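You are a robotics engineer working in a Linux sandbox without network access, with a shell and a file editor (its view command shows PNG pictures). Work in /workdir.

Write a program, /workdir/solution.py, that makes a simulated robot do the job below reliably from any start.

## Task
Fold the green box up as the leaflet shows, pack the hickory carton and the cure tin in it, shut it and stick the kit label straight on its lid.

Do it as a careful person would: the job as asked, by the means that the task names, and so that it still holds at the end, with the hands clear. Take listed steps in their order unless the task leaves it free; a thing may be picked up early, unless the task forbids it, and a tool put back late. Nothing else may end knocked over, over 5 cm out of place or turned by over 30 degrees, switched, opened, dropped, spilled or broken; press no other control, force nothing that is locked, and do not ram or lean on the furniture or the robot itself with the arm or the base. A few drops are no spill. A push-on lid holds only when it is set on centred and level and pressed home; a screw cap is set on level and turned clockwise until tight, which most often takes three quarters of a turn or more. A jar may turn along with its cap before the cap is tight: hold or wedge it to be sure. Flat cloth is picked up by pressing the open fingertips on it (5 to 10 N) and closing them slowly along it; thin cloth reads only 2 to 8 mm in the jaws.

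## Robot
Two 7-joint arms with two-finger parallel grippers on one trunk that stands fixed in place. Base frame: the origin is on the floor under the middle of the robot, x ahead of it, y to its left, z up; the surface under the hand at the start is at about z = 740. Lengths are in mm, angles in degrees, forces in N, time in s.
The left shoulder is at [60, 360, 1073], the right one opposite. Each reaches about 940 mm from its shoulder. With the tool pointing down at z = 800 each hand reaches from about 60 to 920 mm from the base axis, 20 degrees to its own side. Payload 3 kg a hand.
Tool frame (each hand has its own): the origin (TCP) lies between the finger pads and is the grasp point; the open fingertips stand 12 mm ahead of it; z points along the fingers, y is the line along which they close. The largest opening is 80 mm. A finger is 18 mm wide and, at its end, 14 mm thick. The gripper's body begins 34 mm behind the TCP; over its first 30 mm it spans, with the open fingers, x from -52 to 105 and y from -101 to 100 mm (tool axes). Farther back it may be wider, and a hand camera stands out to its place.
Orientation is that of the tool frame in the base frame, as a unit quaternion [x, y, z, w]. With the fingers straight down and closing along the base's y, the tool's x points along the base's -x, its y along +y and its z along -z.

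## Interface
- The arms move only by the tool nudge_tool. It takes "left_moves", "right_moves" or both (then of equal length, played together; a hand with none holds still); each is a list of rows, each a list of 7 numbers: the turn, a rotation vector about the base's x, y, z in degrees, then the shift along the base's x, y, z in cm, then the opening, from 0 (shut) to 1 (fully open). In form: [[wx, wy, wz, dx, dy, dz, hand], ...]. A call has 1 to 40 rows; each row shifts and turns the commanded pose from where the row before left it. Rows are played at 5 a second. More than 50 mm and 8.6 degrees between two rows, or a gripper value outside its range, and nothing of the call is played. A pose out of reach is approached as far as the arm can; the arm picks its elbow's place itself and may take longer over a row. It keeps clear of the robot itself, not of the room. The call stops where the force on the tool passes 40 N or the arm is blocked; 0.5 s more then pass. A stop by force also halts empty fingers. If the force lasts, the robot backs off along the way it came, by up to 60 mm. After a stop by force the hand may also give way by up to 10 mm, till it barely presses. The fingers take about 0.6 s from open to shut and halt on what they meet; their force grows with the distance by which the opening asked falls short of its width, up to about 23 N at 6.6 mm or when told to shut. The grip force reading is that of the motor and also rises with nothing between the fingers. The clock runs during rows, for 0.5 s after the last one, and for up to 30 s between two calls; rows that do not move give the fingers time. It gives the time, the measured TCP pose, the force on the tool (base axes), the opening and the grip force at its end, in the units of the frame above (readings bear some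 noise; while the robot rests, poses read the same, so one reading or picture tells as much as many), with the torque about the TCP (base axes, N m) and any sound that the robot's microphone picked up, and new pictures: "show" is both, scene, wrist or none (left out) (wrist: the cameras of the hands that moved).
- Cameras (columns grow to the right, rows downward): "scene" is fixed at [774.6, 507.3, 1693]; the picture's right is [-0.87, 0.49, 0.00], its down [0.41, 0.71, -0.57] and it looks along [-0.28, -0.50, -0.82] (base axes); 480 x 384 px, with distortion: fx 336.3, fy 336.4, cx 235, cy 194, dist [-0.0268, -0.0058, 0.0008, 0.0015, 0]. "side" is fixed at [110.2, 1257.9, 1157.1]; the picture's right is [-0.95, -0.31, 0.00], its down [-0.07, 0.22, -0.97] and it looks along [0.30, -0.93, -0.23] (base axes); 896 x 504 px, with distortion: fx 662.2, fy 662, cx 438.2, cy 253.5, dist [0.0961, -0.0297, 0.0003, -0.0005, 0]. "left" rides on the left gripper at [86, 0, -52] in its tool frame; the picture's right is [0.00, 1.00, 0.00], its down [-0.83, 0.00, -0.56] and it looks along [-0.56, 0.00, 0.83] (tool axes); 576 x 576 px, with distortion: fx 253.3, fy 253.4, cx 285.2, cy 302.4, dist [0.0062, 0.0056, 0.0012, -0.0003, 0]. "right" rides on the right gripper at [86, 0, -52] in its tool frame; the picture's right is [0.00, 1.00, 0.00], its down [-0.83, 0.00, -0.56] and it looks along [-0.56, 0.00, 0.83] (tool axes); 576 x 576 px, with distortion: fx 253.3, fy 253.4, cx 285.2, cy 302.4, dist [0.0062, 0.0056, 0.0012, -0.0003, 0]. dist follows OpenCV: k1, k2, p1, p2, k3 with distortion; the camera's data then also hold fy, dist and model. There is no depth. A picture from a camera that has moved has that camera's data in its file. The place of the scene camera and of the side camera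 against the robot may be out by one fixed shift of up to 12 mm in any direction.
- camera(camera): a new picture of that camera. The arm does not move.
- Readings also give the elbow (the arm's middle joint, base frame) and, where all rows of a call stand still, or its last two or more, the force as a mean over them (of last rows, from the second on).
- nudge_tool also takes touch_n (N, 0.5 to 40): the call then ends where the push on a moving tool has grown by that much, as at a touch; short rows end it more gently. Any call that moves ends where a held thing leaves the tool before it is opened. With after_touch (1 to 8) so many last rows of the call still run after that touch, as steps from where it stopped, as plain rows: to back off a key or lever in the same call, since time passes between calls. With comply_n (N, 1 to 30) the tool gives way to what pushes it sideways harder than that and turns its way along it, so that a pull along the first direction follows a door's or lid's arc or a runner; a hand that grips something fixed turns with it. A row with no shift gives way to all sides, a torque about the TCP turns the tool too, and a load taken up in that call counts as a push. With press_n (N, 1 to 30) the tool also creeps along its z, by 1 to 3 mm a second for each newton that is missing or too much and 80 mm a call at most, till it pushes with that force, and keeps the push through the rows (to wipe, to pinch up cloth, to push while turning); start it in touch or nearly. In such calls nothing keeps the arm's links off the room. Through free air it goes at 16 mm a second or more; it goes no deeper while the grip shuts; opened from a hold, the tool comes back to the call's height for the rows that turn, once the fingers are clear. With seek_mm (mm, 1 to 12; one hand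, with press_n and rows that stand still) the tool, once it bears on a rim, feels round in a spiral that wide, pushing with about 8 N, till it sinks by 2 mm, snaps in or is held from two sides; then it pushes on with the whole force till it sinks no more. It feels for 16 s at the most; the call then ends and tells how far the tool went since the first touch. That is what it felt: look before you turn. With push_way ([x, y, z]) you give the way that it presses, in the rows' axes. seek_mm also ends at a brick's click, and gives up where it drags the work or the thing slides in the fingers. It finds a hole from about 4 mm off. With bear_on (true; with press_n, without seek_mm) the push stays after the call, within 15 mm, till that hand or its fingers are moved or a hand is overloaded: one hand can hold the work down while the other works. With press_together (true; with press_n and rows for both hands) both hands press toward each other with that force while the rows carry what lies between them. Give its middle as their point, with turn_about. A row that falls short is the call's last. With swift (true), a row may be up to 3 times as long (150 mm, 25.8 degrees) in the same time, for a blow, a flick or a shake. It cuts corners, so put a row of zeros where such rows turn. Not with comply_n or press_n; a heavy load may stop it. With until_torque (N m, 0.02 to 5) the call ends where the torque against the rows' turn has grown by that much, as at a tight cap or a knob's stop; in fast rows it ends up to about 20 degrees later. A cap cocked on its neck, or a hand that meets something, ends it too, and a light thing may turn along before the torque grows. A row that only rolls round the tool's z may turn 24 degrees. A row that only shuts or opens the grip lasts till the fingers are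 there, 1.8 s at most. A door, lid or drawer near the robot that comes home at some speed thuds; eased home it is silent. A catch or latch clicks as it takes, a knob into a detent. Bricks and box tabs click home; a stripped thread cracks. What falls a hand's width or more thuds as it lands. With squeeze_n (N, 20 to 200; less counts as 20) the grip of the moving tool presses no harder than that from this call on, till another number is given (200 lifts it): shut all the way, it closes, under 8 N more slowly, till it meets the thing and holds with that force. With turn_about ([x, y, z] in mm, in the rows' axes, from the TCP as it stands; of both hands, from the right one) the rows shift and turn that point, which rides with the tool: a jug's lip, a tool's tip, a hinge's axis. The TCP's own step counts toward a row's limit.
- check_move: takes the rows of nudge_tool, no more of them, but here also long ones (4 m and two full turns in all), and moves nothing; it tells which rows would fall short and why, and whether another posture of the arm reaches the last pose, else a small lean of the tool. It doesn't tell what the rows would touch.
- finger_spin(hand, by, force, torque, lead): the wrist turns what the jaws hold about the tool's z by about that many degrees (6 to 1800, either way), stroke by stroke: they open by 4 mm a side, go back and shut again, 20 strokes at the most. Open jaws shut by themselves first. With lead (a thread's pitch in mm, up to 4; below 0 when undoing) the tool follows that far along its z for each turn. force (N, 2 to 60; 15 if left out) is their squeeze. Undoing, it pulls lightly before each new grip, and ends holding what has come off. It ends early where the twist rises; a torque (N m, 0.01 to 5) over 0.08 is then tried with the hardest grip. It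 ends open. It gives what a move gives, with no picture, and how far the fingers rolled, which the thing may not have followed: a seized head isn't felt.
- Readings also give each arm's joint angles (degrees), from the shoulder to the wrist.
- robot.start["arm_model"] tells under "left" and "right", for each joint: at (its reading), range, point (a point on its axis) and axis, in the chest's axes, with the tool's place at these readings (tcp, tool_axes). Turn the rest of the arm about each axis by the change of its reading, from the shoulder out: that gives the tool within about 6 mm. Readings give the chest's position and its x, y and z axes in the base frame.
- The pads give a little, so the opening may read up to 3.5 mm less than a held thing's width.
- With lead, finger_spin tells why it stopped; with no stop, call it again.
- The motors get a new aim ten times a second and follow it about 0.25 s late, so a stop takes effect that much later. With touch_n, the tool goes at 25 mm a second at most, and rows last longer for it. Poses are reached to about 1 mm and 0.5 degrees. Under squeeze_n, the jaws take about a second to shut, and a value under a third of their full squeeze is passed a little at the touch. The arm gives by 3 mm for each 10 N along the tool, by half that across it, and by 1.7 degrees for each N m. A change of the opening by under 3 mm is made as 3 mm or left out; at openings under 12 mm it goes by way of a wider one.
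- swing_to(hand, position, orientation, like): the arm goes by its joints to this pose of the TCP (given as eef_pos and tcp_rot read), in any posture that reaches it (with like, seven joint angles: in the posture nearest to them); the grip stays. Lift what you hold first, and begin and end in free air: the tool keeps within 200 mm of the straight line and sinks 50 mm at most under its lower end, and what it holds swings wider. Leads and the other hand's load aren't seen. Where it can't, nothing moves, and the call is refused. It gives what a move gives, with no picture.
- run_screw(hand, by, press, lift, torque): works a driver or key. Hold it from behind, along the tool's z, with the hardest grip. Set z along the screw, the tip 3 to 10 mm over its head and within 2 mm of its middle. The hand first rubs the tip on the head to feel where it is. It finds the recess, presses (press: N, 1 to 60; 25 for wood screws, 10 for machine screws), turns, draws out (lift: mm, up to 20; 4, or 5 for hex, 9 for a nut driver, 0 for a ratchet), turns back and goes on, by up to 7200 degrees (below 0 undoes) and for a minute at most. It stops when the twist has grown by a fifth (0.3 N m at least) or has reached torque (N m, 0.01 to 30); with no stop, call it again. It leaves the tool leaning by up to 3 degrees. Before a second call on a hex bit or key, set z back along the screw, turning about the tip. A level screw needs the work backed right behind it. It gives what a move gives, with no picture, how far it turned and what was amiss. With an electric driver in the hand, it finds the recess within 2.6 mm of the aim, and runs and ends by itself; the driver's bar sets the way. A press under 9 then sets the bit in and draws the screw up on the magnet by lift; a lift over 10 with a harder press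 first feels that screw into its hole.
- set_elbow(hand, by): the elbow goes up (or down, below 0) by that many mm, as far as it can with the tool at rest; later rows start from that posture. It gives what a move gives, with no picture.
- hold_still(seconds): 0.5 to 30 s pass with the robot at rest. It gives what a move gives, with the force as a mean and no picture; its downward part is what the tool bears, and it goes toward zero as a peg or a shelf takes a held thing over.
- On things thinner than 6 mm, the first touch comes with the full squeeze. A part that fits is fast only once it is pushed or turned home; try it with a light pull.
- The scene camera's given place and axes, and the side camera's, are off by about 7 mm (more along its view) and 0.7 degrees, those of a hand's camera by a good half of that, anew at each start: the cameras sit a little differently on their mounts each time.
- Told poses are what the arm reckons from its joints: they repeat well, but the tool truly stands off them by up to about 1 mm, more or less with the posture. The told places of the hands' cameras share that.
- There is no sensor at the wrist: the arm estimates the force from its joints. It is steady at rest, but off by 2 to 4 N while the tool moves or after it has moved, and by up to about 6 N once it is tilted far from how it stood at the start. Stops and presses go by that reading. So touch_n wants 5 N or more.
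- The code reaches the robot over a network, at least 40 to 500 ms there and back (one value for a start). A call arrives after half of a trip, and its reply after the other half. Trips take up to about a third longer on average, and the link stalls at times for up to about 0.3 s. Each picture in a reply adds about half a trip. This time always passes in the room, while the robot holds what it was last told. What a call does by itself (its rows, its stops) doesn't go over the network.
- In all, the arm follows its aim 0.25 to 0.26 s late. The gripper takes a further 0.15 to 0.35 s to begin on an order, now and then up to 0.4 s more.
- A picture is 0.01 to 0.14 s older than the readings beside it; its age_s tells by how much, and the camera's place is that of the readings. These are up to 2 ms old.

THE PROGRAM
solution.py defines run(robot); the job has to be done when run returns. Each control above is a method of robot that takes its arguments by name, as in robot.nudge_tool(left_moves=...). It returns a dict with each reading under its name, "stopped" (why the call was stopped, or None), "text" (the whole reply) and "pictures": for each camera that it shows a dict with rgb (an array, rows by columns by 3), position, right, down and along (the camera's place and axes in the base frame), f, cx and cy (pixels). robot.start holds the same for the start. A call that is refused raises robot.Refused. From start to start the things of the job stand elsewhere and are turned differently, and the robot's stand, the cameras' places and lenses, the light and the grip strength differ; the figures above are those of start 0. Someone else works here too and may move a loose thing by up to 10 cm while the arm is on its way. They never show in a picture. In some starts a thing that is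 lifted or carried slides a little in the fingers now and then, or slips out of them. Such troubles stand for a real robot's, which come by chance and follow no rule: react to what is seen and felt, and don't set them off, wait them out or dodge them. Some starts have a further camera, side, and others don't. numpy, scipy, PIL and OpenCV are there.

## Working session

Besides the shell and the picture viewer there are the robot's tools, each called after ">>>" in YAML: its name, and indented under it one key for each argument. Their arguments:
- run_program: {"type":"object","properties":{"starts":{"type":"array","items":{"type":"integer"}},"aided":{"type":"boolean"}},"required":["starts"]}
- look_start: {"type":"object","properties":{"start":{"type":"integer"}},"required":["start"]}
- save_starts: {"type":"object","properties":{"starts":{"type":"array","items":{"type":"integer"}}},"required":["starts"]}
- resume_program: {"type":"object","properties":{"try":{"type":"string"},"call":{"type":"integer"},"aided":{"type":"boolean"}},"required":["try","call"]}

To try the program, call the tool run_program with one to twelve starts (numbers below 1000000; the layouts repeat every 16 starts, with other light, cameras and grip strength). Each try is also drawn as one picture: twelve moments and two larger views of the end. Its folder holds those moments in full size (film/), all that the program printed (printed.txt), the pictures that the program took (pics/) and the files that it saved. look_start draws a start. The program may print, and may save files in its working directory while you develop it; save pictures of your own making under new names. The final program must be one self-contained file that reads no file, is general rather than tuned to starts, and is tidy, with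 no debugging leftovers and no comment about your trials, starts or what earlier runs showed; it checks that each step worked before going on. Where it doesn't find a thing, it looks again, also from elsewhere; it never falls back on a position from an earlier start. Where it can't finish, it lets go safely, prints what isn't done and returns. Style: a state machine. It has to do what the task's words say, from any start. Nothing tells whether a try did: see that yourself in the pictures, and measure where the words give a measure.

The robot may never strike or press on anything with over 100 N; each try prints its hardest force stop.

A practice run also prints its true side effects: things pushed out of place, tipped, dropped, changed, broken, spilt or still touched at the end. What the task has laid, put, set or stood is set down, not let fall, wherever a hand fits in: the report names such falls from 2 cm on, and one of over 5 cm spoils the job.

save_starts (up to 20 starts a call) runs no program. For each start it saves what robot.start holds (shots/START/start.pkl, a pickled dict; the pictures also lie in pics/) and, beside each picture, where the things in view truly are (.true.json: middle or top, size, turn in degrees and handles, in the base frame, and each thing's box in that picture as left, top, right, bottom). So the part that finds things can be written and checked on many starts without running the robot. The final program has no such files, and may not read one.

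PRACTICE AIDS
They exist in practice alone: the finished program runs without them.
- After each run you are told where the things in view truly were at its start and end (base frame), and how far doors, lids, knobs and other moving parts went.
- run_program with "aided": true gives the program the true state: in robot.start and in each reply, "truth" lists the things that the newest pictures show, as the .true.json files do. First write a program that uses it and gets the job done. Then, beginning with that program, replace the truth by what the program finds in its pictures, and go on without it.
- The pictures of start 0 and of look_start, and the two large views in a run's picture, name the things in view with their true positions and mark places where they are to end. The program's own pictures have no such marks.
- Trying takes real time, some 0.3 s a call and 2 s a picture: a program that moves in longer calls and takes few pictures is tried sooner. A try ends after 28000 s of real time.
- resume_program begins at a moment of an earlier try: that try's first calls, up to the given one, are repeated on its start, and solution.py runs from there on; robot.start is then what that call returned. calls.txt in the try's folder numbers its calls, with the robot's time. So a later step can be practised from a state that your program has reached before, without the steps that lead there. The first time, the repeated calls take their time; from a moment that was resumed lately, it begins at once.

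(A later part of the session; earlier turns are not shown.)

```bash
cd /workdir; cat src/e_folds.py
```

```text
# ---------------------------------------------------------------- moves on the box, in its own frame

FRONT_CREASE = vec(0, -HALF_V, CARD / 2)
BACK_CREASE = vec(0, HALF_V, CARD / 2)
LID_CREASE = BACK_CREASE + Z * WALL_HEIGHT


def lean(angle, toward=0):
    """Tips the top of the tool toward a heading."""
    return rot(rot(Z, toward).apply(Y), angle)


def ray(angle):
    """The direction at an angle over the table, from +v toward -v."""
    return vec(0, cos(angle), sin(angle))


def hold_down(arms, side, spot, turn, force):
    """Pin the card to the table with the open fingertips."""
    arms.one(side, [way((*spot, 14), turn, 80)], step=45)
    if not arms.one(side, [way((*spot, -5), turn, 80)], step=2, touch_n=5):
        raise Trouble("no card under the fingers")
    arms.press(side, force, rows=5, bear_on=True)


def pinch(arms, side, thickest=8):
    arms.one(side, [jaws(0)] * 2)
    if not 0.8 < arms.gap(side) < thickest:
        raise Trouble(f"the {HAND[side]} hand has {arms.gap(side):.1f} mm in its jaws")


def unpinch(arms, side, outward=110):
    clear = drawn_back(arms.at(side), 50)
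    arms.one(side, [jaws(45)] * 3 + [clear, moved(clear, side * outward, -10, 40)])


def pinch_front_wall(arms, side, angle):
    """Take the front wall from above and stand it upright. Gives the grip, for the right hand."""
    grip = way((60, -HALF_V, 42), lean(10) * OUTWARD, 56)
    wall = -HALF_V - 42 * cos(angle) / 2
    arms.sided(side, [way((200, -80, 230), grip.turn, 56), way((60, wall - 2, 110), grip.turn),
                      way((60, wall, 42), grip.turn), grip], step=35)
    pinch(arms, side)
    return mirrored(side, grip._replace(gap=0))


def pinch_side_wall(arms, side):
    """Take a rolled side wall from above, near its front end. Gives the grip."""
    grip = way((WALL_U, -45, 48), rot(X, 30) * FORWARD, 40)
    arms.sided(side, [way((220, -80, 220), grip.turn, 40), moved(grip, 0, -40, 77), grip])
    pinch(arms, side, 14)
    return mirrored(side, grip._replace(gap=0))


def carry_box(arms, side, grip, pose):
    """Slide the pinched box to a pose, which becomes the frame."""
    arms.one(side, [moved(grip, 0, 0, 4)], step=4)
    arms.frame = pose
    arms.one(side, [moved(grip, 0, 0, 4)], step=15, angle=4)
    arms.one(side, [grip], step=2)


def prise_front_wall(arms):
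    """Push a corner of the fingers against the flat wall's edge and lift the wall by friction."""
    turn, toe, u = rot(Z, 20) * FORWARD, vec(-9, -14, 0), 30
    arms.one(RIGHT, [way((u, -75, 8), turn, 0)], step=45)
    arms.one(RIGHT, [way((u, -75, 3.5), turn)], step=4)
    arms.press(RIGHT, 6)
    table = arms.at(RIGHT).tip[2] - CARD
    arms.one(RIGHT, [way((u, -75, 10), turn), way((u, -140, 8), turn, spot=toe)])
    hold_down(arms, LEFT, (-22, 22), rot(X, -35) * FORWARD, 21)
    arms.one(RIGHT, [way((u, -138, table), turn, spot=toe), STILL], step=5)
    idle, aim = arms.force(RIGHT)[1], -126.0
    for _ in range(5):
        arms.one(RIGHT, [way((u, aim, table), turn, spot=toe), STILL], step=4, loaded=True)
        push = idle - arms.force(RIGHT)[1]
        if push > 8:
            break
        aim += max(1.5, 0.7 * (9 - push))
    crease = (arms.at(RIGHT).tip + turn.apply(toe))[1] + WALL_HEIGHT
    arms.one(RIGHT, [way(vec(u, crease, table) + (crease - aim) * ray(180 - angle), turn, spot=toe)
                     for angle in range(3, 46, 3)], step=4, loaded=True)
    return crease


def fold_front_wall(arms, angle):
    """The left hand pins the floor; the right one bends the front wall far past upright."""
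    def behind(wall, radius):
        turn = rot(X, np.interp(wall, (80, 130), (0, 22))) * FORWARD
        spot = vec(30, crease, CARD / 2) + radius * ray(180 - wall) + CARD / 2 * ray(270 - wall)
        return way(spot, turn, 0, (-9, 0, 0))

    holder = rot(X, -35) * FORWARD
    arms.both({LEFT: [way((-130, 60, 240), FORWARD, 80), way((-40, 120, 130), holder)],
               RIGHT: [way((150, -60, 240), FORWARD, 0), way((30, -90, 110), rot(Z, 20) * FORWARD)]}, step=45)
    if angle < 12:
        crease = prise_front_wall(arms)
        arms.one(RIGHT, [behind(30, 68), behind(15, 80), behind(6, 70)], step=10)
    else:
        crease = -HALF_V
        hold_down(arms, LEFT, (-22, 22), holder, 21)
        arms.one(RIGHT, [behind(45, 115), behind(6, 80)], step=20)
    arms.one(RIGHT, [behind(8, 60)] + [behind(wall, 55) for wall in range(20, 133, 7)], step=10)
    for wall in range(138, 163, 6):
        arms.one(RIGHT, [behind(wall, 55), STILL], step=10, loaded=True)
        if np.linalg.norm(arms.force(RIGHT)) > 8:
            break
    arms.one(RIGHT, [behind(wall, 55) for wall in range(130, 55, -12)] + [behind(60, 120)], step=15)
    arms.one(LEFT, [way((-22, 40, 130), holder)], step=40)


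def crease_back_wall(arms, grip):
    """The left hand pins the lid; the right one lifts the floor by the front wall, about the back crease."""
    def lifted(angle):
        return swung(swung(grip, FRONT_CREASE, X, min(0.75 * angle, 44)), BACK_CREASE, X, -angle)

    holder = lean(15, 180) * upright(180)
    arms.one(LEFT, [way((-60, 197, 110), holder, 80)], step=40)
    hold_down(arms, LEFT, (-60, 197), holder, 21)
    arms.one(RIGHT, [lifted(angle) for angle in np.linspace(0, 78, 19)[1:]], step=14, loaded=True)
    arms.one(RIGHT, [lifted(angle) for angle in range(78, 39, -6)], step=20, loaded=True)
    arms.one(LEFT, [way((-65, 197, 40), holder), way((-220, 200, 170), holder)], step=40)
    arms.one(RIGHT, [lifted(angle) for angle in range(36, -1, -6)], step=20, loaded=True)
    unpinch(arms, RIGHT)


def fold_back_wall(arms, slope):
    """The right hand pins a side flap; the left one draws the lid over by its far edge."""
    def behind(angle):
        turn = rot(X, np.interp(angle, (45, 80), (10, 0))) * FORWARD
        overlap = np.interp(angle, (35, 90), (34, 24))
        spot = vec(-20, HALF_V, 0) + 252 * ray(angle) - overlap * (Z if angle < 90 else ray(angle))
        return way(spot, turn, 0, (9, 0, 0))

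    holder = lean(12) * OUTWARD
    start = moved(behind(slope), 0, 25, 0)
    arms.both({LEFT: [way((-150, 120, 330), FORWARD, 0), moved(start, 0, -10, 75)],
               RIGHT: [way((222, 0, 130), holder, 80)]}, step=45)
    hold_down(arms, RIGHT, (222, 0), holder, 20)
    arms.one(LEFT, [start, behind(slope)], step=20)
    arms.one(LEFT, [behind(angle) for angle in np.linspace(slope, 156, 24)[1:]], step=28, loaded=True)
    arms.one(LEFT, [behind(angle) for angle in range(145, 49, -8)] + [moved(behind(49), 0, 0, 110)], step=36)
    arms.one(RIGHT, [way((230, 0, 120), holder)], step=40)


def fold_back_ear(arms, side, wall):
    """One finger goes behind the ear and takes it in, past its place."""
    def behind(ear, off=0):
        tilt = wall if off else wall + min(14, 90 - wall) * cos(ear)
        spot = BACK_CREASE + WALL_U * X + rot(X, tilt).apply(42 * Y + rot(Y, -ear).apply((50, 0, -10 - off)))
        turn = lean(35, np.interp(ear, (30, 95), (0, -30))) * upright(np.interp(ear, (5, 95), (0, -90)))
        return way(spot, turn, 70, (0, -42, 0))

    start = behind(0, 14)
    arms.sided(side, [moved(start, 45, 0, 130), moved(start, 45, 0, 20), start], step=35)
    arms.sided(side, [behind(ear) for ear in range(10, 151, 10)], step=15, angle=8.5, loaded=True)
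    arms.sided(side, [behind(ear) for ear in range(135, 78, -14)] + [moved(behind(80), 25, -15, 60)], step=20)


def fold_front_ear(arms, side):
    def before(ear, off=0):
        normal = rot(Z, ear).apply(-Y)
        spot = vec(WALL_U, -HALF_V, 42) + rot(Z, ear).apply(46 * X)
        return way(spot + normal * (CARD / 2 + finger_extent(FORWARD, normal) + off), lean(12) * FORWARD, 0)

    start = before(0, 12)
    arms.sided(side, [moved(start, 20, 0, 75), moved(start, 0, 0, 45), start], step=35)
    arms.sided(side, [before(ear) for ear in range(10, 161, 10)], step=15, loaded=True)
    arms.sided(side, [before(ear) for ear in range(144, 79, -16)] + [moved(before(80), 30, 0, 80)], step=25)


def raise_side_flap(arms, side, grip, wall_is_loose):
    """The other hand tips the box by the front wall, so that a finger gets under the flap and creases it."""
    def under(u, v, z, tilt=40):
        return way((u, v, z), lean(tilt) * FORWARD, 80, (0, -40, 0))

    def swing(angle):
        return under(HALF_U + 118 * cos(angle), np.interp(angle, (20, 70), (-35, -5)), CARD / 2 + 118 * sin(angle),
                     np.interp(angle, (20, 90), (40, 15)))

    arms.sided(side, [under(275, -35, 130), under(275, -35, 14)], step=35)
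    tipped = swung(swung(grip, FRONT_CREASE, X, 24 * wall_is_loose), HALF_V * Y, X, -24)
    arms.one(-side, [tipped], step=15)
    arms.sided(side, [under(226, -35, 14)], step=15)
    arms.one(-side, [grip], step=10)
    arms.press(-side, 10, bear_on=True)
    arms.sided(side, [swing(angle) for angle in range(14, 95, 8)], step=20, loaded=True)
    arms.sided(side, [swing(angle) for angle in range(85, 39, -9)] + [moved(swing(40), 30, 0, 70)], step=25)


def roll_side_wall(arms, side):
    """Push the flap up, roll its end over the ears and down inside, and squeeze the tabs into their slots.

    Gives whether the wall felt home.
    """
    def pushing(u, z):
        return way((u, -5, z), lean(14) * FORWARD, 42, (0, 35, 0))

    def up(angle):
        return pushing(HALF_U + 114 * cos(angle), CARD / 2 + 114 * sin(angle))

    def over(angle):
        radius = np.interp(angle, (20, 80), (42, 48))
        return pushing(104 - radius * cos(angle), 68 + radius * sin(angle))

    def astride(u, z, tilt, gap):
        return way((u, -5, z), lean(tilt) * FORWARD, gap, (0, -gap / 2, 0))

    def squeeze(z):
        arms.sided(side, [way((105.5, -5, z), FORWARD, 0)] + [STILL] * 3, step=6)

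    arms.sided(side, [pushing(245, 170), pushing(240, 60), up(31)], step=35)
    arms.sided(side, [up(angle) for angle in range(40, 91, 10)], step=22, loaded=True)
    arms.sided(side, [over(angle) for angle in (80, 70, 60, 50, 40, 30, 20, 12)], step=10, loaded=True)
    arms.sided(side, [astride(112, 45, 10, 42), astride(112, 36, 6, 42)], step=6, loaded=True)
    arms.sided(side, [astride(111, 33, 3, 33), STILL, astride(110, 31, 0, 25), STILL], step=6, loaded=True)
    arms.sided(side, [astride(110, 30, 0, 19), STILL], step=6, loaded=True)
    squeeze(30)
    for _ in range(4):
        arms.sided(side, [astride(110, arms.at(side).tip[2], 0, arms.gap(side) + 5), STILL], step=6)
        arms.press(side, 22, rows=8)
        squeeze(arms.at(side).tip[2])
        home = arms.gap(side) < 10.2 and arms.at(side).tip[2] < 22.6
        if home:
            break
    arms.sided(side, [jaws(28)] * 3 + [way((WALL_U, -5, 100), FORWARD), way((220, -40, 170), FORWARD)])
    return home


def on_tuck(back, slope, tuck, gap, u=0):
    """Astride the tuck flap, for given angles of the back wall, the lid over the table and the tuck."""
    spot = BACK_CREASE + u * X + WALL_HEIGHT * ray(back) + LID_LENGTH * ray(slope) + 34 * ray(slope + tuck)
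    return way(spot, rot(X, max(slope + tuck, 72) - 90) * OUTWARD, gap)


def hold_by_tuck(arms, side, box, back, slope, u=0):
    """Pinch the tuck, bring the back wall and the lid to the given angles and lean on them."""
    now, goal = vec(box["back"], box.lid_slope, box["tuck"]), vec(back, slope, 0)
    start = on_tuck(*now, 64, u)
    above = drawn_back(start, 50)
    arms.sided(side, [way((220, 40, 310), OUTWARD, 64), way((u + 40, above.tip[1] - 20, 290), above.turn), above, start],
               step=35)
    pinch(arms, side)
    steps = int(np.abs(goal - now).max() / 5) + 2
    arms.sided(side, [on_tuck(*angles, 0, u) for angles in np.linspace(now, goal, steps)[1:]], step=15)
    arms.press(side, 7, bear_on=True)


def fold_wing(arms, side, slope):
    """Hook the wing, take it round to the lid's inner face and squeeze it flat there."""
    tilt = rot(X, slope - 90)

    def hooked(wing):
        radius, finger = (46, 49) if wing < 90 else (np.interp(wing, (90, 120), (32, 44)), 35)
        spot = LID_CREASE + LID_U * X + tilt.apply(rot(Z, -wing).apply((radius, CARD / 2, 76)))
        return way(spot, tilt * lean(np.interp(wing, (60, 120), (55, 74))) * OUTWARD, 70, (0, finger, 0))

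    def astride(u, gap):
        return way(LID_CREASE + LID_U * X + tilt.apply((u, -2, 76)), hooked(128).turn, gap)

    start, clear = hooked(-14), way((260, 40, 280), OUTWARD)
    arms.sided(side, [clear, moved(start, 70, 0, 50), moved(start, 40, 0, 0), start], step=35, angle=8.5)
    arms.sided(side, [hooked(wing) for wing in (0, 15, 30, 45, 60, 75, 89, 100, 114, 128)], step=12, loaded=True)
    for gap in (40, 22, 11):
        arms.sided(side, [astride(-27, gap), STILL, STILL], step=12, loaded=True)
    arms.sided(side, [astride(-27, 60), STILL, STILL, astride(20, 60), astride(80, 60)], step=12)
    arms.sided(side, [clear], step=35, angle=8.5)


def fold_tuck(arms, side):
    """With the tuck in the jaws, lay the lid back under it until the crease is bent past square."""
    arms.sided(side, [on_tuck(90, 101 - 76 * t, 106 * t, 0) for t in np.linspace(0, 1, 21)[1:]], step=20, loaded=True)
    arms.sided(side, [on_tuck(90, 25 + 60 * t, 106 - 56 * min(1, 1.3 * t), 0) for t in np.linspace(0, 1, 9)[1:]],
               step=20, loaded=True)


def shut_lid(arms, slope, tuck):
    """The left hand bends the tuck under and steers it in behind the front wall; the right one backs the box."""
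    def driving(lid, flap, tilt, gap=None):
        corner, turn = LID_CREASE + LID_LENGTH * ray(lid), rot(X, tilt) * OUTWARD
        outer = corner + CARD / 2 * ray(lid + flap - 90)
        if gap is None:
            normal = ray(lid - 90)
            gap = (corner + CARD / 2 * normal - outer - 35 * ray(lid + flap)) @ normal / (ray(tilt) @ normal)
        extra = 14 if lid + flap < 179 + tilt else 0
        return way(outer + (35 + extra) * ray(lid + flap), turn, gap, (0, gap / 2 + extra, 0))

    def drive(old, new, steps):
        arms.sided(LEFT, [driving(*key) for key in np.linspace(old, new, steps + 1)[1:]], step=8, loaded=True)

    def on_lid(lid, gap, tilt):
        spot = LID_CREASE + 86 * ray(lid) + CARD / 2 * ray(lid - 90)
        return way(spot, rot(X, tilt) * OUTWARD, gap, (0, -gap / 2, 0))

    backstop = rot(Y, 20) * rot(X, -32) * upright(90)
    start = driving(slope, tuck - 15, 0, 70)
    arms.one(RIGHT, [way((330, 60, 200), upright(45), 80)], step=35)
    arms.sided(LEFT, [way((200, 20, 320), OUTWARD, 70), moved(start, 0, 0, 45), start], step=35)
    drive((slope, tuck - 15, 0, 70), (slope, tuck, 0, 70), 2)
    drive((slope, tuck, 0, 70), (88, tuck + 10, 0, 70), 5)
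    drive((88, tuck + 10, 0, 70), (100, 78, 0, 70), 5)
    drive((100, 80, 0, 70), (122, 88, 12, 70), 5)
    arms.one(RIGHT, [way(spot, backstop) for spot in ((190, 105, 130), (100, 105, 70), (20, 100, 42), (20, 75, 42))])
    drive((122, 88, 12, 70), (130, 95, 15, 56), 4)
    drive((130, 95, 15), (140, 115, 20), 5)
    drive((140, 115, 20), (149, 115, 25), 3)
    drive((149, 115, 25), (157, 115, 28), 3)
    drive((157, 115, 28), (164, 110, 28), 3)
    arms.sided(LEFT, [on_lid(*key) for key in np.linspace((165, 52, 28), (167, 70, 24), 5)], step=8, loaded=True)
    arms.sided(LEFT, [on_lid(171, 70, 20), on_lid(175, 70, 16), on_lid(179, 70, 12)], step=6, loaded=True)
    arms.one(RIGHT, [way((20, 100, 45), backstop), way((190, 105, 130), backstop), way((260, 60, 220), upright(45))])
    arms.press(LEFT, 12, rows=8)
    arms.sided(LEFT, [way((0, -75, 120), OUTWARD), way((60, -75, 200), OUTWARD)], step=20)


# ---------------------------------------------------------------- moves with the label

LABEL_SPOT = vec(19, 0, WALL_HEIGHT + CARD)  # where the leaflet shows it, in the box frame


def on_overhang(v, z, gap):
    """In the label's frame: the lower finger's inner edge at (v, z), the jaws astride the end that juts out."""
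    return way((0, v, z), rot(X, 25) * OUTWARD, gap, (0, gap / 2, 0))


def peel_label(arms, side):
    """Bend the label's free end up with one finger, pinch it and peel the label off its backing."""
    arms.one(side, [on_overhang(-70, 58, 56), on_overhang(-53, 58, 56)], step=10)
    arms.one(side, [on_overhang(v, z, 56) for v, z in ((-50, 60), (-46, 65), (-42, 71), (-38, 77))], step=3)
    arms.one(side, [on_overhang(-38, 77, gap) for gap in (48, 40, 32, 24, 16, 8, 0, 0)])
    arms.one(side, [on_overhang(-34, 96, 0)], step=4)
    arms.one(side, [on_overhang(-10, 140, 0)], step=6)
    arms.one(side, [on_overhang(0, 200, 0)], step=10)


def press_on_lid(arms, side, u, v, stay=False):
    """Press with the shut fingertips on the lid, leaning back from the label's front end."""
    turn = rot(X, -20 * stay) * upright(90 - 90 * side)
    arms.one(side, [way((u, v, 95), turn, 0), way((u, v, 75), turn)], step=25)
    if not arms.one(side, [way((u, v, 58), turn)], step=3, touch_n=6):
        raise Trouble("no lid under the fingers")
    arms.press(side, 10, bear_on=stay)
    if not stay:
        arms.one(side, [way((u, v, 85), turn)], step=15)


def lay_label(arms, side, free_length):
    """Set the label's far edge on the lid, have the other hand press it there and slide out from under it."""
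    turn = rot(X, 45) * upright(90 - 90 * side)
    edge = LABEL_SPOT + Y * LABEL_LENGTH / 2

    def lowered(angle, short=0):
        return way(edge + (free_length - short) * ray(180 - angle), turn, 0)

    arms.one(side, [moved(lowered(52, -2), 0, 0, 12)], step=15)
    arms.one(side, [lowered(52, -2)], step=6)
    arms.one(side, [lowered(45), lowered(38), lowered(30, 0.5), lowered(22, 1), lowered(17, 2), lowered(12, 3)], step=4)
    arms.one(-side, [way((-side * 170, 60, 150), rot(X, -20) * upright(90 + 90 * side), 0)])
    press_on_lid(arms, -side, edge[0], 40, stay=True)
    arms.one(side, [jaws(20)] * 3)
    arms.one(side, [way((edge[0], -36, 86), turn), way((edge[0], -75, 88), turn)], step=3)
    arms.one(side, [way((edge[0], -110, 110), turn), way((side * 230, -60, 220), upright(90 - 90 * side))])
    arms.one(-side, [moved(arms.at(-side), 0, 0, 20)])
```

```bash
cd /workdir; cat src/f_job.py
```

```text
# ---------------------------------------------------------------- the job

class Job:
    """The state machine. Each state looks, hands over if its part is done, and else acts and comes again."""

    VISITS = 7

    def __init__(self, robot):
        self.arms = Arms(robot)
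        self.mounts = {side: np.zeros(6) for side in SIDES}
        self.box = self.room = self.label = None
        self.edge = 0.0
        self.lies = {}
        self.packed = set()
        self.worked = []       # creases that were bent since the last look
        self.fresh = False     # nothing was touched since the last look
        self.carrier = None    # the hand that carries an item

    def run(self, state=None):
        state, visits = state or self.survey, Counter()
        while state:
            visits[state] += 1
            if visits[state] > self.VISITS:
                print(f"Not done: gave up at the step '{state.__doc__.splitlines()[0]}' and did not go on.")
                break
            try:
                state = state()
            except Trouble as trouble:
                print(f"{state.__name__}: {trouble}")
                self.let_go()
        self.let_go()

    def let_go(self):
        """Set down what is carried, open both hands and take them up."""
        arms = self.arms
        arms.frame, self.fresh = TABLE, False
        for side in sorted(SIDES, key=lambda side: -arms.at(side).tip[2]):
            try:
                here = arms.at(side)
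                if side == self.carrier and arms.gap(side) > arms.asked_gap[side] + 1:
                    arms.one(side, [moved(here, 0, 0, 5 - here.tip[2])], step=5, touch_n=6)
                    here = arms.at(side)
                if here.tip[2] < 290:
                    clear = drawn_back(here, 50)
                    arms.one(side, [jaws(arms.gap(side) + 24)] * 3 + [clear, moved(clear, 0, 0, max(0, 290 - clear.tip[2]))],
                             step=20)
            except Trouble as trouble:
                print(f"letting go: {trouble}")
        self.carrier = None

    # ------------------------------------------------------------ looking

    def snap(self, paths):
        self.arms.both({side: path + [STILL] * 2 for side, path in paths.items()}, step=45, angle=8.4, show="wrist")
        return [View(self.arms, side, self.mounts[side]) for side in paths]

    def lookout(self, side, v=20):
        """The way to a place from which this hand's camera sees the whole box."""
        goal, here = mirrored(side, way((250, v, 360), lean(20) * OUTWARD, 80)), self.arms.at(side)
        path = []
        if here.tip[2] < 280:
            path.append(Way(vec(side * max(side * here.tip[0], 210), here.tip[1], 290)))
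        if (goal.turn * here.turn.inv()).magnitude() > np.radians(130):
            path.append(way((side * 230, v, 320), FORWARD))
        return path + [goal]

    def look(self, sides=SIDES, recalibrate=False):
        """Measure the box with the cameras of these hands, and make its frame the arms' frame."""
        box, arms = self.box, self.arms
        if not self.fresh:
            views = []
            for v in (20, -70, 110):
                middle = placed(box.pose, MIDDLE * (box["back"] < 30))
                arms.frame = vec(np.clip(middle[0] - 60 * (box["back"] < 30), 420, 600), np.clip(middle[1], 0, 210), WORK_YAW)
                views = self.snap({side: self.lookout(side, v) for side in sides})
                if follow_box(box, views, self.worked) > 0.6:
                    break
            else:
                raise Trouble("the box does not look as it should")
            if recalibrate:
                fit_edges(box, views, np.r_[5, 5, 2, np.zeros(len(SLOT))], (3, 3))
            self.worked, self.fresh, self.views = [], True, views
        arms.frame = box.pose.copy()
        return box

    def expect(self, **_):
        self.fresh = False

    def bend(self, creases):
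        """Note what the creases should come to in the move that follows."""
        for crease, angle in creases.items():
            self.box[crease] = angle
        self.worked, self.fresh = self.worked + list(creases), False

    def bring_box(self, side, grip, x, y):
        goal = vec(x, y, WORK_YAW)
        if self.is_off(goal, 8, 2):
            self.box.state[:3] = goal
            carry_box(self.arms, side, grip, goal)
        self.fresh = False

    def is_off(self, goal, distance, angle):
        pose = self.box.pose
        return np.linalg.norm(pose[:2] - goal[:2]) > distance or abs(wrap(pose[2] - goal[2])) > angle

    @property
    def flat_pose(self):
        return vec(self.edge + 165, WORK_Y[LEFT], WORK_YAW)

    @property
    def work_x(self):
        return float(np.clip(500, self.edge + 85, self.edge + 235))

    def slide_path(self):
        return slide_path(self.box.pose, self.flat_pose, 590)

    # ------------------------------------------------------------ states

    def survey(self):
        """find the things on the table"""
        self.arms.frame, views = TABLE, []
        for left, right in (((400, 300, 180), (400, -150, 180)), ((540, 330, 90), (540, -100, 120)),
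                            ((540, 200, 269), (540, -200, 270))):
            views += self.snap({side: [way((x, y, 300), upright(heading), 80)]
                                for side, (x, y, heading) in zip(SIDES, (left, right))})
        self.box = find_blank(views)
        if self.box is None:
            raise Trouble("the blank is not in sight")
        spread = np.r_[20, 20, 10, np.zeros(len(SLOT))]
        fit_edges(self.box, views, spread, (12, 8))
        if fit_edges(self.box, views, spread, mounts=list(self.mounts.values())) < 0.7:
            raise Trouble("the blank is not clearly seen")
        self.edge = find_table_edge(views)
        self.label = find_label(views, self.edge)
        self.lies = {item: find_item(item, views, self.edge) for item in ITEMS}
        if self.label is None or None in self.lies.values():
            raise Trouble("the label, the carton or the tin is not in sight")
        self.room = Room(views, self.edge, self.box.hulls() + [footprint(lie) for lie in self.lies.values()],
                         [placed(self.label.pose, FEEDER)])
        self.arms.both({LEFT: [way((500, 300, 300), upright(180))]}, step=45, angle=8.4)
        return self.clear_table

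    def clear_table(self):
        """move the carton and the tin out of the way"""
        banned = work_area(self.slide_path(), self.work_x)
        in_way = [item for item in ITEMS if (banned & Plan.cover([footprint(self.lies[item], -8)])).any()]
        if not in_way:
            return self.place_blank
        item = max(in_way, key=lambda item: self.lies[item].pose[1])
        lie = self.locate(item)
        others = Plan.cover([footprint(self.lies[other], 45) for other in ITEMS if other != item])
        goal = parking_place(lie, banned | others, self.room, self.edge)
        if goal is None:
            raise Trouble(f"there is no room for the {item.name}")
        grip = self.pick(item, 34)
        above = way((*goal[:2], grip.tip[2] + 34), upright(goal[2]) * upright(0).inv() * ITEM_GRIP)
        self.arms.one(LEFT, [above])
        self.lies[item] = Lie(goal, lie.size)
        self.set_down(moved(above, 0, 0, -34), 80)
        self.locate(item)
        return self.clear_table

    def place_blank(self):
        """slide the blank to where it is folded"""
        arms = self.arms
        self.look()
        if not self.is_off(self.flat_pose, 12, 4):
            return self.raise_front
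        cage, poses = best_cage(self.slide_path(), self.room)
        if cage is None:
            raise Trouble("there is no way to get at the blank")

        def caged(stages):
            return {side: [way(in_notch(edges, pose, turn, play) + Z * z, turn, 0) for pose, z, play in stages]
                    for side, (edges, turn) in cage.items()}

        arms.frame, self.fresh = TABLE, False
        arms.both(caged([(poses[0], 150, 9), (poses[0], 14, 9)]), step=45, angle=8.4)
        arms.both(caged([(poses[0], 0.9, 9), (poses[0], 0.9, 2.5)]), step=3)
        arms.both(caged([(pose, 0.9, 2.5) for pose in poses[1:]]), step=11, loaded=True)
        self.box.state[:3] = poses[-1]
        arms.both(caged([(poses[-1], 3, 8), (poses[-1], 150, 8)]), step=40)
        return self.place_blank

    def raise_front(self):
        """fold up the front wall"""
        box = self.look()
        if box["front"] > 58:
            return self.raise_back
        if box["front"] < 12 and self.is_off(self.flat_pose, 20, 8):
            return self.place_blank
        angle = box["front"]
        self.bend({"front": 75})
        fold_front_wall(self.arms, angle)
        return self.raise_front

    def raise_back(self):
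        """fold up the back wall"""
        arms, box = self.arms, self.look()
        if box["back"] > 52:
            return self.fold_ears
        if box["back"] < 24:
            grip = pinch_front_wall(arms, RIGHT, box["front"])
            self.bring_box(RIGHT, grip, min(self.work_x, self.edge + 175), WORK_Y[LEFT])
            self.bend({"back": 36})
            crease_back_wall(arms, grip)
        else:
            slope = box["back"] + 0.75 * box["lid"]
            self.bend({"back": 64})
            fold_back_wall(arms, slope)
        return self.raise_back

    def fold_ears(self):
        """fold in the four ears"""
        arms, box = self.arms, self.look()
        for side in SIDES:
            ears = [ear for ear in ("back ear", "front ear") if box[ear, side] < 58]
            if ears:
                grip = pinch_front_wall(arms, -side, box["front"])
                self.bring_box(-side, grip, self.work_x, WORK_Y[side])
                arms.press(-side, 8, bear_on=True)
                self.bend({(ear, side): 78 for ear in ears})
                if "back ear" in ears:
                    fold_back_ear(arms, side, box["back"])
                if "front ear" in ears:
                    fold_front_ear(arms, side)
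                unpinch(arms, -side)
                return self.fold_ears
        return self.roll_right

    def roll_right(self):
        """roll the right wall over its ears"""
        return self.roll_left if self.roll(RIGHT) else self.roll_right

    def roll_left(self):
        """roll the left wall over its ears"""
        return self.pack if self.roll(LEFT) else self.roll_left

    def is_rolled(self, side):
        return self.box["outer", side] > 80 and self.box["rim", side] + self.box["inner", side] > 160

    def roll(self, side):
        arms, box = self.arms, self.look()
        if self.is_rolled(side):
            return True
        first = not self.is_rolled(-side)
        if box["outer", side] < 35 or self.is_off(vec(self.work_x, WORK_Y[side], WORK_YAW), 30, 12):
            grip = pinch_front_wall(arms, -side, box["front"])
            self.bring_box(-side, grip, self.work_x, WORK_Y[side])
            if box["outer", side] < 35:
                self.bend({("outer", side): 48})
                raise_side_flap(arms, side, grip, first)
            unpinch(arms, -side)
            return False
        if first:
            hold_by_tuck(arms, -side, box, 88, 88 + box["lid"], 30)
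        else:
            pinch_front_wall(arms, -side, box["front"])
            arms.press(-side, 10, bear_on=True)
        self.fresh = False
        box.state[[SLOT[name, side] for name in ("outer", "rim", "inner", "front ear", "back ear")]] = 90
        box["front"] = box["back"] = 90
        self.worked = [("outer", side)]
        print("home", roll_side_wall(arms, side))
        unpinch(arms, -side, 200)
        return False

    def pack(self):
        """pack the carton and the tin"""
        arms, box = self.arms, self.look()
        for item, u in zip(ITEMS, (40, -40)):
            if item in self.packed:
                continue
            lie = self.locate(item)
            grip = self.pick(item, 95)
            arms.frame, self.fresh = box.pose.copy(), False
            turn = lean(-np.sign(u) * 8) * FORWARD * upright(0).inv() * ITEM_GRIP
            z = grip.tip[2] + CARD + 6
            arms.one(LEFT, [way((-260, -25, 107), turn), way((u, -25, 107), turn), way((u, 0, 85), turn),
                            way((u, 5, 50), turn)])
            self.set_down(way((u, 5, z), turn), lie.size[1] + 12)
            arms.one(LEFT, [way((u, -30, 115), turn), way((-230, -30, 150), turn)])
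            self.packed.add(item)
            return self.pack
        return self.fold_wings

    def fold_wings(self):
        """fold in the lid's wings"""
        arms, box = self.arms, self.look()
        sides = [side for side in (RIGHT, LEFT) if box["wing", side] < 66]
        if not sides:
            return self.fold_tuck
        side = sides[0]
        if side == RIGHT and self.is_off(vec(self.work_x, WORK_Y[RIGHT], WORK_YAW), 25, 6):
            self.bring_box(LEFT, pinch_side_wall(arms, LEFT), self.work_x, WORK_Y[RIGHT])
            unpinch(arms, LEFT)
            return self.fold_wings
        self.bend({("wing", side): 85})
        hold_by_tuck(arms, -side, box, 90, 101)
        fold_wing(arms, side, 101)
        unpinch(arms, -side, 220)
        return self.fold_wings

    def fold_tuck(self):
        """crease the tuck flap"""
        arms, box = self.arms, self.look()
        if box["tuck"] > 35:
            return self.shut
        grip = pinch_side_wall(arms, LEFT)
        arms.press(LEFT, 10, bear_on=True)
        hold_by_tuck(arms, RIGHT, box, 90, 101)
        self.bend({"tuck": 53, "lid": 0})
        box["lid"] = -20
        fold_tuck(arms, RIGHT)
        unpinch(arms, RIGHT, 220)
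        self.bring_box(LEFT, grip, self.work_x - 10, SHUT_Y)
        unpinch(arms, LEFT)
        return self.fold_tuck

    def shut(self):
        """shut the lid"""
        arms, box = self.arms, self.look()
        if box.lid_slope > 174:
            return self.stick_label
        slope, tuck = box.lid_slope, box["tuck"]
        self.bend({"lid": 90})
        box["tuck"] = box["wing", LEFT] = box["wing", RIGHT] = 90
        shut_lid(arms, slope, tuck)
        return self.shut

    def stick_label(self):
        """stick the label on the lid"""
        arms, box = self.arms, self.look()
        side = self.face_label()
        peel_label(arms, side)
        arms.frame, self.fresh = box.pose.copy(), False
        arms.one(side, [way((side * 150, -20, 210), rot(X, 45) * upright(90 - 90 * side)),
                        way((LABEL_SPOT[0], 0, 190), rot(X, 45) * upright(90 - 90 * side))], step=20)
        lay_label(arms, side, 89)
        for v in (2, -36):
            press_on_lid(arms, -side, LABEL_SPOT[0], v)
        return self.finish

    def finish(self):
        """check the result"""
        self.look()
        return None

    # ------------------------------------------------------------ items and label

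    def face_label(self):
        """Bring a hand over the label's free end, measure the label and make its frame the arms' frame."""
        arms = self.arms
        for side in (RIGHT, LEFT):
            arms.frame = self.label.pose.copy()
            turn = rot(X, 25) * upright(90 - 90 * side)
            if arms.can_reach(side, [way((0, -60, 200), turn), way((0, -90, 70), turn), way((0, -38, 77), turn)]):
                break
        else:
            raise Trouble("the label is out of reach")
        views = self.snap({side: [way((0, -20, 230), upright(90 - 90 * side), 80)]})
        if fit_edges(self.label, views, vec(6, 6, 3, 0)) < 0.6:
            raise Trouble("the label is not clearly seen")
        arms.frame = self.label.pose.copy()
        arms.one(side, [way((0, -85, 130), turn, 56)], step=40)
        return side

    def locate(self, item):
        """Look at an item from near by; where it is gone, look for it all over the left of the table."""
        self.arms.frame, views = TABLE, []
        x, y = self.lies[item].pose[:2]
        for spot, heading in (((np.clip(x - 20, 400, 760), np.clip(y, 200, 620), 190), 180), ((450, 300, 300), 180),
                              ((600, 330, 300), 90), ((600, 200, 300), 180), ((600, 250, 300), 260)):
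            views += self.snap({LEFT: [way(spot, upright(heading), 80)]})
            lie = find_item(item, views, self.edge)
            if lie:
                self.lies[item] = lie
                return lie
        raise Trouble(f"the {item.name} is not in sight")

    def pick(self, item, lift):
        """Take an item across its width with the left hand and lift it. Gives the grip."""
        arms = self.arms
        for _ in range(3):
            pose, size = self.lies[item]
            headings = [180 + wrap(pose[2] + flip - 180) for flip in (0, 180)]
            heading = max((h for h in headings if 70 <= h <= 265),
                          key=lambda h: min(20, self.room.clearance(pose * (1, 1, 0) + hand_footprint(h)).min()) - abs(h - 180) / 100)
            grip = way((*pose[:2], size[2] - 10), rot(Z, heading) * ITEM_GRIP, 80)
            lie = find_item(item, self.snap({LEFT: [moved(grip, 0, 0, 130), moved(grip, 0, 0, 70)]}), self.edge)
            if lie is None:
                self.locate(item)
                continue
            self.lies[item] = lie
            if np.linalg.norm(lie.pose[:2] - pose[:2]) < 8 and abs(wrap(lie.pose[2] - pose[2], 180)) < 6:
                break
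        else:
            raise Trouble(f"the {item.name} does not keep still")
        arms.one(LEFT, [moved(grip, 0, 0, 18)])
        if arms.one(LEFT, [grip], step=5, touch_n=8):
            raise Trouble(f"the fingers met something beside the {item.name}")
        arms.one(LEFT, [jaws(size[1] - 6)] * 2)
        if abs(arms.gap(LEFT) - size[1] + 1.5) > 3:
            raise Trouble(f"the {item.name} is not in the jaws")
        self.carrier = LEFT
        arms.one(LEFT, [moved(grip, 0, 0, lift)._replace(gap=None)])
        return grip

    def set_down(self, place, gap):
        """Lower the carried item until it stands, at place or a little above it, and let go."""
        arms = self.arms
        arms.one(LEFT, [moved(place, 0, 0, 14)])
        arms.one(LEFT, [moved(place, 0, 0, -1)], step=4, touch_n=6)
        arms.one(LEFT, [jaws(gap)] * 3 + [moved(place, 0, 0, 55)._replace(gap=gap)])
        self.carrier = None


ITEM_GRIP = lean(-8) * upright(0)


def run(robot):
    Job(robot).run()
```

```bash
cd /workdir; cat dev/dbg.py dev/dry.py dev/stub.py dev/off.py lg.sh last.sh dev/mont.py
```

```text
# ================================================================ DEBUG LAYER
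import os as _os, pickle as _pk, sys as _sys, time as _time, base64 as _b64, zlib as _zl, traceback as _tb
np.set_printoptions(precision=1, suppress=True, linewidth=250, formatter={'float': lambda x: '%.0f' % x})
_log = open('log.txt', 'w')
def print(*a):
    _log.write(' '.join(str(x) for x in a)+'\n'); _log.flush()
_NAMES = {'front': 'front wall', 'back': 'back wall', 'lid': 'lid', 'tuck': 'tuck flap', 'outer': 'outer wall', 'rim': 'wall top', 'inner': 'inner wall', 'front ear': 'front ear', 'back ear': 'back ear', 'wing': 'lid wing'}
_SH = {'front': 'F', 'back': 'B', 'lid': 'lid', 'tuck': 'tk', 'outer': 'O', 'rim': 'T', 'inner': 'I', 'front ear': 'fe', 'back ear': 'be', 'wing': 'w'}
def _tn(c): return 'green box '+(_NAMES[c] if isinstance(c, str) else HAND[c[1]]+' '+_NAMES[c[0]])
def _sh(c): return _SH[c] if isinstance(c, str) else HAND[c[1]][0].upper()+_SH[c[0]]
class _D: n = 0; job = None; truth = {}; fresh = {}; looks = 0; reading = None
def _where():
    f = _sys._getframe(2); out = []
    while f and f.f_code.co_name != 'run':
        if f.f_code.co_name not in ('both', 'one', 'sided', 'press', 'call', '<lambda>', '<dictcomp>') and not f.f_code.co_name.startswith('_'): out.append('%s:%d' % (f.f_code.co_name, f.f_lineno))
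        f = f.f_back
    return out[0] if out else ''
class _Spy:
    def __init__(s, robot): s.r = robot; s.start = robot.start; s.Refused = robot.Refused
    def __getattr__(s, name):
        def call(**kw):
            _D.n += 1; r = getattr(s.r, name)(**kw)
            if name != 'nudge_tool':
                print('  #%d %s %s' % (_D.n, name, r['text'][:150].replace('\n', ' / ') if name == 'check_move' else '')); return r
            _D.fresh = {t['name']: t for t in r.get('truth') or []}; _D.truth.update(_D.fresh); a = _D.job.arms; old = a.reading; a.reading = _D.reading = r
            t = '  #%d %s t=%.0f' % (_D.n, _where(), r['time_s'])
            for side in SIDES:
                if HAND[side]+'_moves' in kw: t += ' | %s%s F%s g%.1f' % (HAND[side][0], np.array2string(a.at(side).tip, formatter={'float': lambda x: '%.1f' % x}), a.force(side), a.gap(side))
            a.reading = old
            if r['stopped']: t += ' TOUCH' if 'as much as was asked' in r['stopped'] else ' STOP: '+str(r['stopped'])[:200]
            extra = [l for l in r['text'].split('\n') if not l.startswith(('left_', 'right_', 'time_s', 'chest', 'left joints', 'right joints', 'stops so far')) and l.strip() and l != r['stopped']]
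            if extra: t += ' || '+' / '.join(extra)[:250]
            b = _D.fresh.get('green box')
            if b:
                t += ' ## '+' '.join('%s=%.0f' % (_sh(c), _D.fresh[_tn(c)]['now']) for c in SLOT if _tn(c) in _D.fresh and 1.5 < abs(_D.fresh[_tn(c)]['now']) and not (abs(_D.fresh[_tn(c)]['now']-90) < 3 and c[0] in ('outer', 'rim', 'inner', 'front ear', 'back ear')))
                t += ' box%s y%.0f' % (local(a.frame, vec(*b['centre']))[:2], wrap(b['yaw']-a.frame[2])) + (' tilt%d' % b['tilt'] if b['tilt'] else '')
            print(t); return r
        return call
def _pack_reading(r):
    r = {k: v for k, v in r.items() if k != 'arm_model'}
    r['pictures'] = {k: dict(p, rgb=cv2.imencode('.png', np.asarray(p['rgb']))[1]) for k, p in r['pictures'].items()}
    return r
_follow = follow_box
def follow_box(box, views, worked=(), **kw):
    prior = box.state.copy(); t0 = _time.process_time(); q = _follow(box, views, worked, **kw); T = _D.fresh; _D.looks += 1
    _pk.dump(dict(reading=_pack_reading(_D.reading), prior=prior, worked=list(worked), mounts=_D.job.mounts, result=box.state.copy(), truth=dict(_D.truth), kw=kw), open('look%03d.pkl' % _D.n, 'wb'))
    t = 'LOOK #%d q=%.2f %s cpu%.1f' % (_D.n, q, box.pose, _time.process_time()-t0)
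    if 'green box' in T: t += ' err[%.1f %.1f %.1f]' % (*(box.pose[:2]-T['green box']['centre'][:2]), wrap(box.pose[2]-T['green box']['yaw']))
    for c in SLOT:
        tr = T.get(_tn(c), {}).get('now')
        if (abs(box[c]) > 3 or abs(tr or 0) > 3) and not (abs(box[c]-90) < 4 and abs((tr or 90)-90) < 4 and not isinstance(c, str)): t += ' %s=%.0f' % (_sh(c), box[c])+('(%.0f)' % tr if tr is not None and abs(tr-box[c]) > 3 else '')
    print(t)
    if CHEAT and 'green box' in T:
        for c in SLOT:
            if _tn(c) in T and abs(T[_tn(c)]['now']-box[c]) > 6: box[c] = T[_tn(c)]['now']
        if np.linalg.norm(box.pose[:2]-T['green box']['centre'][:2]) > 4: box.state[:3] = (*T['green box']['centre'][:2], T['green box']['yaw'])
        return 1
    return q
_find_item = find_item
def find_item(item, views, *a, **k):
    lie = _find_item(item, views, *a, **k); T = _D.truth.get(item.name)
    print('ITEM', item.name, lie and (lie.pose, lie.size[2]), T and lie and 'err[%.1f %.1f %.1f]' % (*(lie.pose[:2]-T['centre'][:2]), wrap(lie.pose[2]-T['yaw'], 180))); return lie
def _save_job(job, name):
    d = {k: v for k, v in job.__dict__.items() if k not in ('arms', 'views')}
    d['box'] = job.box and job.box.state; d['label'] = job.label and job.label.state; d['room'] = job.room and np.clip(job.room.distance, -60, 120).round().astype(np.int8)
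    d['lies'] = {i.name: l and tuple(l) for i, l in job.lies.items()}; d['packed'] = [i.name for i in job.packed]; d['asked'] = job.arms.asked_gap; d['state'] = name; d['n'] = _D.n
    open('state%03d.bin' % _D.n, 'wb').write(_b64.b64encode(_zl.compress(_pk.dumps(d))))
def _load_job(job, blob):
    d = _pk.loads(_zl.decompress(_b64.b64decode(blob))); N = {i.name: i for i in ITEMS}
    job.arms.asked_gap = d.pop('asked'); name = d.pop('state'); _D.n = d.pop('n'); job.__dict__.update(d); job.fresh = False
    job.box = Box(d['box']); job.label = Label(d['label'][:3], d['label'][3]); job.room = Room.__new__(Room); job.room.distance = d['room'].astype(float)
    job.lies = {N[k]: Lie(*l) for k, l in d['lies'].items()}; job.packed = {N[k] for k in d['packed']}
    return getattr(job, FIRST or name)
class _End(BaseException): pass
def _wrap_state(name):
    f = getattr(Job, name)
    def g(self):
        if name == STOP_AT: raise _End
        _save_job(self, name); print('STATE %s #%d t=%.0f' % (name, _D.n, self.arms.reading['time_s']))
        try: return f(self)
        except Trouble as e:
            print('TROUBLE', name, e); _D.troubles = getattr(_D, 'troubles', 0)+1
            if _D.troubles > MAX_TROUBLE: raise _End
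            raise
    g.__name__ = name; g.__doc__ = f.__doc__; setattr(Job, name, g)
for _n, _f in list(vars(Job).items()):
    if callable(_f) and (_f.__doc__ or 'A')[0].islower() and not _n.startswith('_'): _wrap_state(_n)
def run(robot):
    job = _D.job = Job(_Spy(robot))
    try: job.run(_load_job(job, BLOB) if BLOB else None)
    except _End: print('END')
    except Exception: print(_tb.format_exc())
    print('FINISHED #%d t=%.0f' % (_D.n, job.arms.reading['time_s']))
"""dry run: ideal robot, vision replaced by what the job expects; checks hand clearances"""
import sys, os, pickle, numpy as np, types
sys.path.insert(0, '/workdir/dev'); from stub import Stub
os.chdir('/workdir/tmp'); G = {}
exec(compile(''.join(open('/workdir/src/'+f).read() for f in sorted(os.listdir('/workdir/src'))), 'sol', 'exec'), G); globals().update(G)
k = int(sys.argv[1]); rs = pickle.load(open('/workdir/runs/078_start%d/survey.pkl' % k, 'rb')); r = Stub(k); job = Job(r); shots = iter(rs[1:])
real_snap = Job.snap
def snap(self, paths):
    self.arms.both({s: p+[STILL]*2 for s, p in paths.items()}, step=45, angle=8.4)
    x = next(shots, None)
    return [View(Arms(types.SimpleNamespace(start=x)), s, self.mounts[s]) for s in paths] if x else []
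Job.snap = snap
fi, fe = find_item, fit_edges
G['follow_box'] = lambda *a, **k: 1
G['find_item'] = lambda item, views, *a, **k: fi(item, views, *a, **k) if views else job.lies[item]
G['fit_edges'] = lambda s, views, *a, **k: fe(s, views, *a, **k) if views else 1
def hook(s, l, rr, kw):
    f = sys._getframe(); names = []
    while f: names.append(f.f_code.co_name); f = f.f_back
    if 'pick' in names: s.r['stopped'] = None; s.r['left_finger_gap'] += 4.5*(s.r['left_finger_gap'] < 70)
    for h, m in (('left', l), ('right', rr)):
        if m and 'pinch' in names: s.r[h+'_finger_gap'] = 3
Stub.hook = None; r.hook = hook
for n, f in list(vars(Job).items()):
    if callable(f) and (f.__doc__ or 'A')[0].islower() and not n.startswith('_'):
        def g(self, f=f, n=n):
            print(n, r.n, '%.0f' % r.r['time_s'], self.box and self.box.pose.round(), [l.pose.round() for l in self.lies.values()] if n == 'clear_table' else '', end=' | ' if len(sys.argv) < 3 else '\n'); return f(self)
        g.__name__ = n; g.__doc__ = f.__doc__; setattr(Job, n, g)
job.run(); print('\ncalls', r.n, 'rows', r.rows, 'time', r.r['time_s'])
"""ideal kinematic robot for dry runs"""
import numpy as np, pickle, copy
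from scipy.spatial.transform import Rotation as Rot
class Stub:
    class Refused(Exception): pass
    def __init__(s, k=13):
        s.start = pickle.load(open('/workdir/shots/%d/start.pkl' % k, 'rb')); s.r = dict(s.start); s.r.update(stopped=None, text=''); s.n = 0; s.rows = 0; s.hook = None
    def nudge_tool(s, left_moves=None, right_moves=None, show=None, **kw):
        s.n += 1; s.r = r = dict(s.r); r['stopped'] = None
        if left_moves and right_moves: assert len(left_moves) == len(right_moves)
        for h, mv in (('left', left_moves), ('right', right_moves)):
            if not mv: continue
            assert 1 <= len(mv) <= 40
            for w in mv:
                assert all(type(x) is float for x in w) and 0 <= w[6] <= 1 and np.linalg.norm(w[:3]) <= 8.6 and np.linalg.norm(w[3:6]) <= 5, w
                r[h+'_eef_pos'] = list(np.array(r[h+'_eef_pos'])+10*np.array(w[3:6]))
                r[h+'_tcp_rot'] = list((Rot.from_rotvec(w[:3], degrees=True)*Rot.from_quat(r[h+'_tcp_rot'])).as_quat()); r[h+'_finger_gap'] = 80*w[6]
        s.rows += len(left_moves or right_moves); r['time_s'] += 0.5+0.2*len(left_moves or right_moves)
        if 'touch_n' in kw: r['stopped'] = 'as much as was asked'
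        if s.hook: s.hook(s, left_moves, right_moves, kw)
        return r
    def check_move(s, **kw): return {'text': 'every row is in reach'}
    def camera(s, camera): return {'pictures': {camera: s.start['pictures'][camera]}}
    def hold_still(s, seconds): return s.r
if __name__ == '__main__':
    import runpy, os
    g = runpy.run_path('/workdir/solution.py'); os.chdir('/workdir/tmp'); r = Stub(); g['run'](r); print('dry ok', r.n, r.rows)
"""offline helpers: load the sources, make views from saved readings, overlays"""
import pickle, glob, time, types, sys
exec(''.join(open(f).read() for f in sorted(glob.glob('/workdir/src/*.py'))))
np.set_printoptions(precision=1, suppress=True, linewidth=200)
def views_of(readings, mounts):
    out = []
    for r in readings:
        a = Arms(types.SimpleNamespace(start=r))
        out += [View(a, s, mounts[s]) for s in SIDES if HAND[s] in r['pictures']]
    return out
def truth_of(readings):
    return {t['name']: t for r in readings for t in r.get('truth') or []}
def overlay(v, shape=None, size=480):
    im = np.clip(v.rgb, 0, 255).astype(np.uint8).copy()
    cv2.drawContours(im, cv2.findContours(v.hidden.astype(np.uint8), cv2.RETR_LIST, cv2.CHAIN_APPROX_NONE)[0], -1, (0,0,255), 1)
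    if shape is not None:
        ch, n, t, w = find_edges(shape, v, 3); P = shape.rims(v.eye); px = v.project(P[0]); clear = shape.contrast(v, *P)[1]
        for i, tt, ww in zip(ch, t, w):
            ok = np.linalg.norm(px[i]-tt) < 1.5 and ww > 0.1
            cv2.circle(im, tuple((px[i]*16).astype(int)), 16, ((255,255,0) if clear[i] else (0,255,255)) if ok else (255,0,0), -1, shift=4)
    return cv2.resize(im, (size, size), interpolation=cv2.INTER_AREA)
def save(ims, cols):
    ims = list(ims); ims += [ims[0]*0]*(-len(ims) % cols)
    cv2.imwrite('/workdir/tmp/a.png', np.vstack([np.hstack(ims[i:i+cols]) for i in range(0, len(ims), cols)])[..., ::-1])
#!/bin/bash
R=$(/workdir/last.sh); echo $R; sed -E 's/ M\[[^]]*\]//g; s/ \(the readings are from after.*measured one//' $R/log.txt | cut -c1-${1:-250}; grep -v '^$' $R/printed.txt | tail -${2:-8}
#!/bin/bash
ls -d /workdir/runs/* | sort -V | tail -1
import sys, glob
from PIL import Image, ImageDraw
# usage: mont.py cols size files...
cols=int(sys.argv[1]); sz=int(sys.argv[2]); fs=sys.argv[3:]
ims=[]
for f in fs:
    crop=None
    if '@' in f: f,c=f.split('@'); crop=tuple(map(int,c.split(',')))
    im=Image.open(f).convert('RGB')
    if crop: im=im.crop(crop)
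    k=sz/im.size[0]; im=im.resize((sz,int(im.size[1]*k)),Image.LANCZOS)
    ImageDraw.Draw(im).text((3,3),f.split('/')[-1][:-4],fill=(255,255,0)); ims.append(im)
rows=[ims[i:i+cols] for i in range(0,len(ims),cols)]
H=[max(i.size[1] for i in r) for r in rows]
W=Image.new('RGB',(sz*min(cols,len(ims)),sum(H))); y=0
for r,h in zip(rows,H):
    for i,im in enumerate(r): W.paste(im,(i*sz,y))
    y+=h
W.save('/workdir/tmp/a.png')
```

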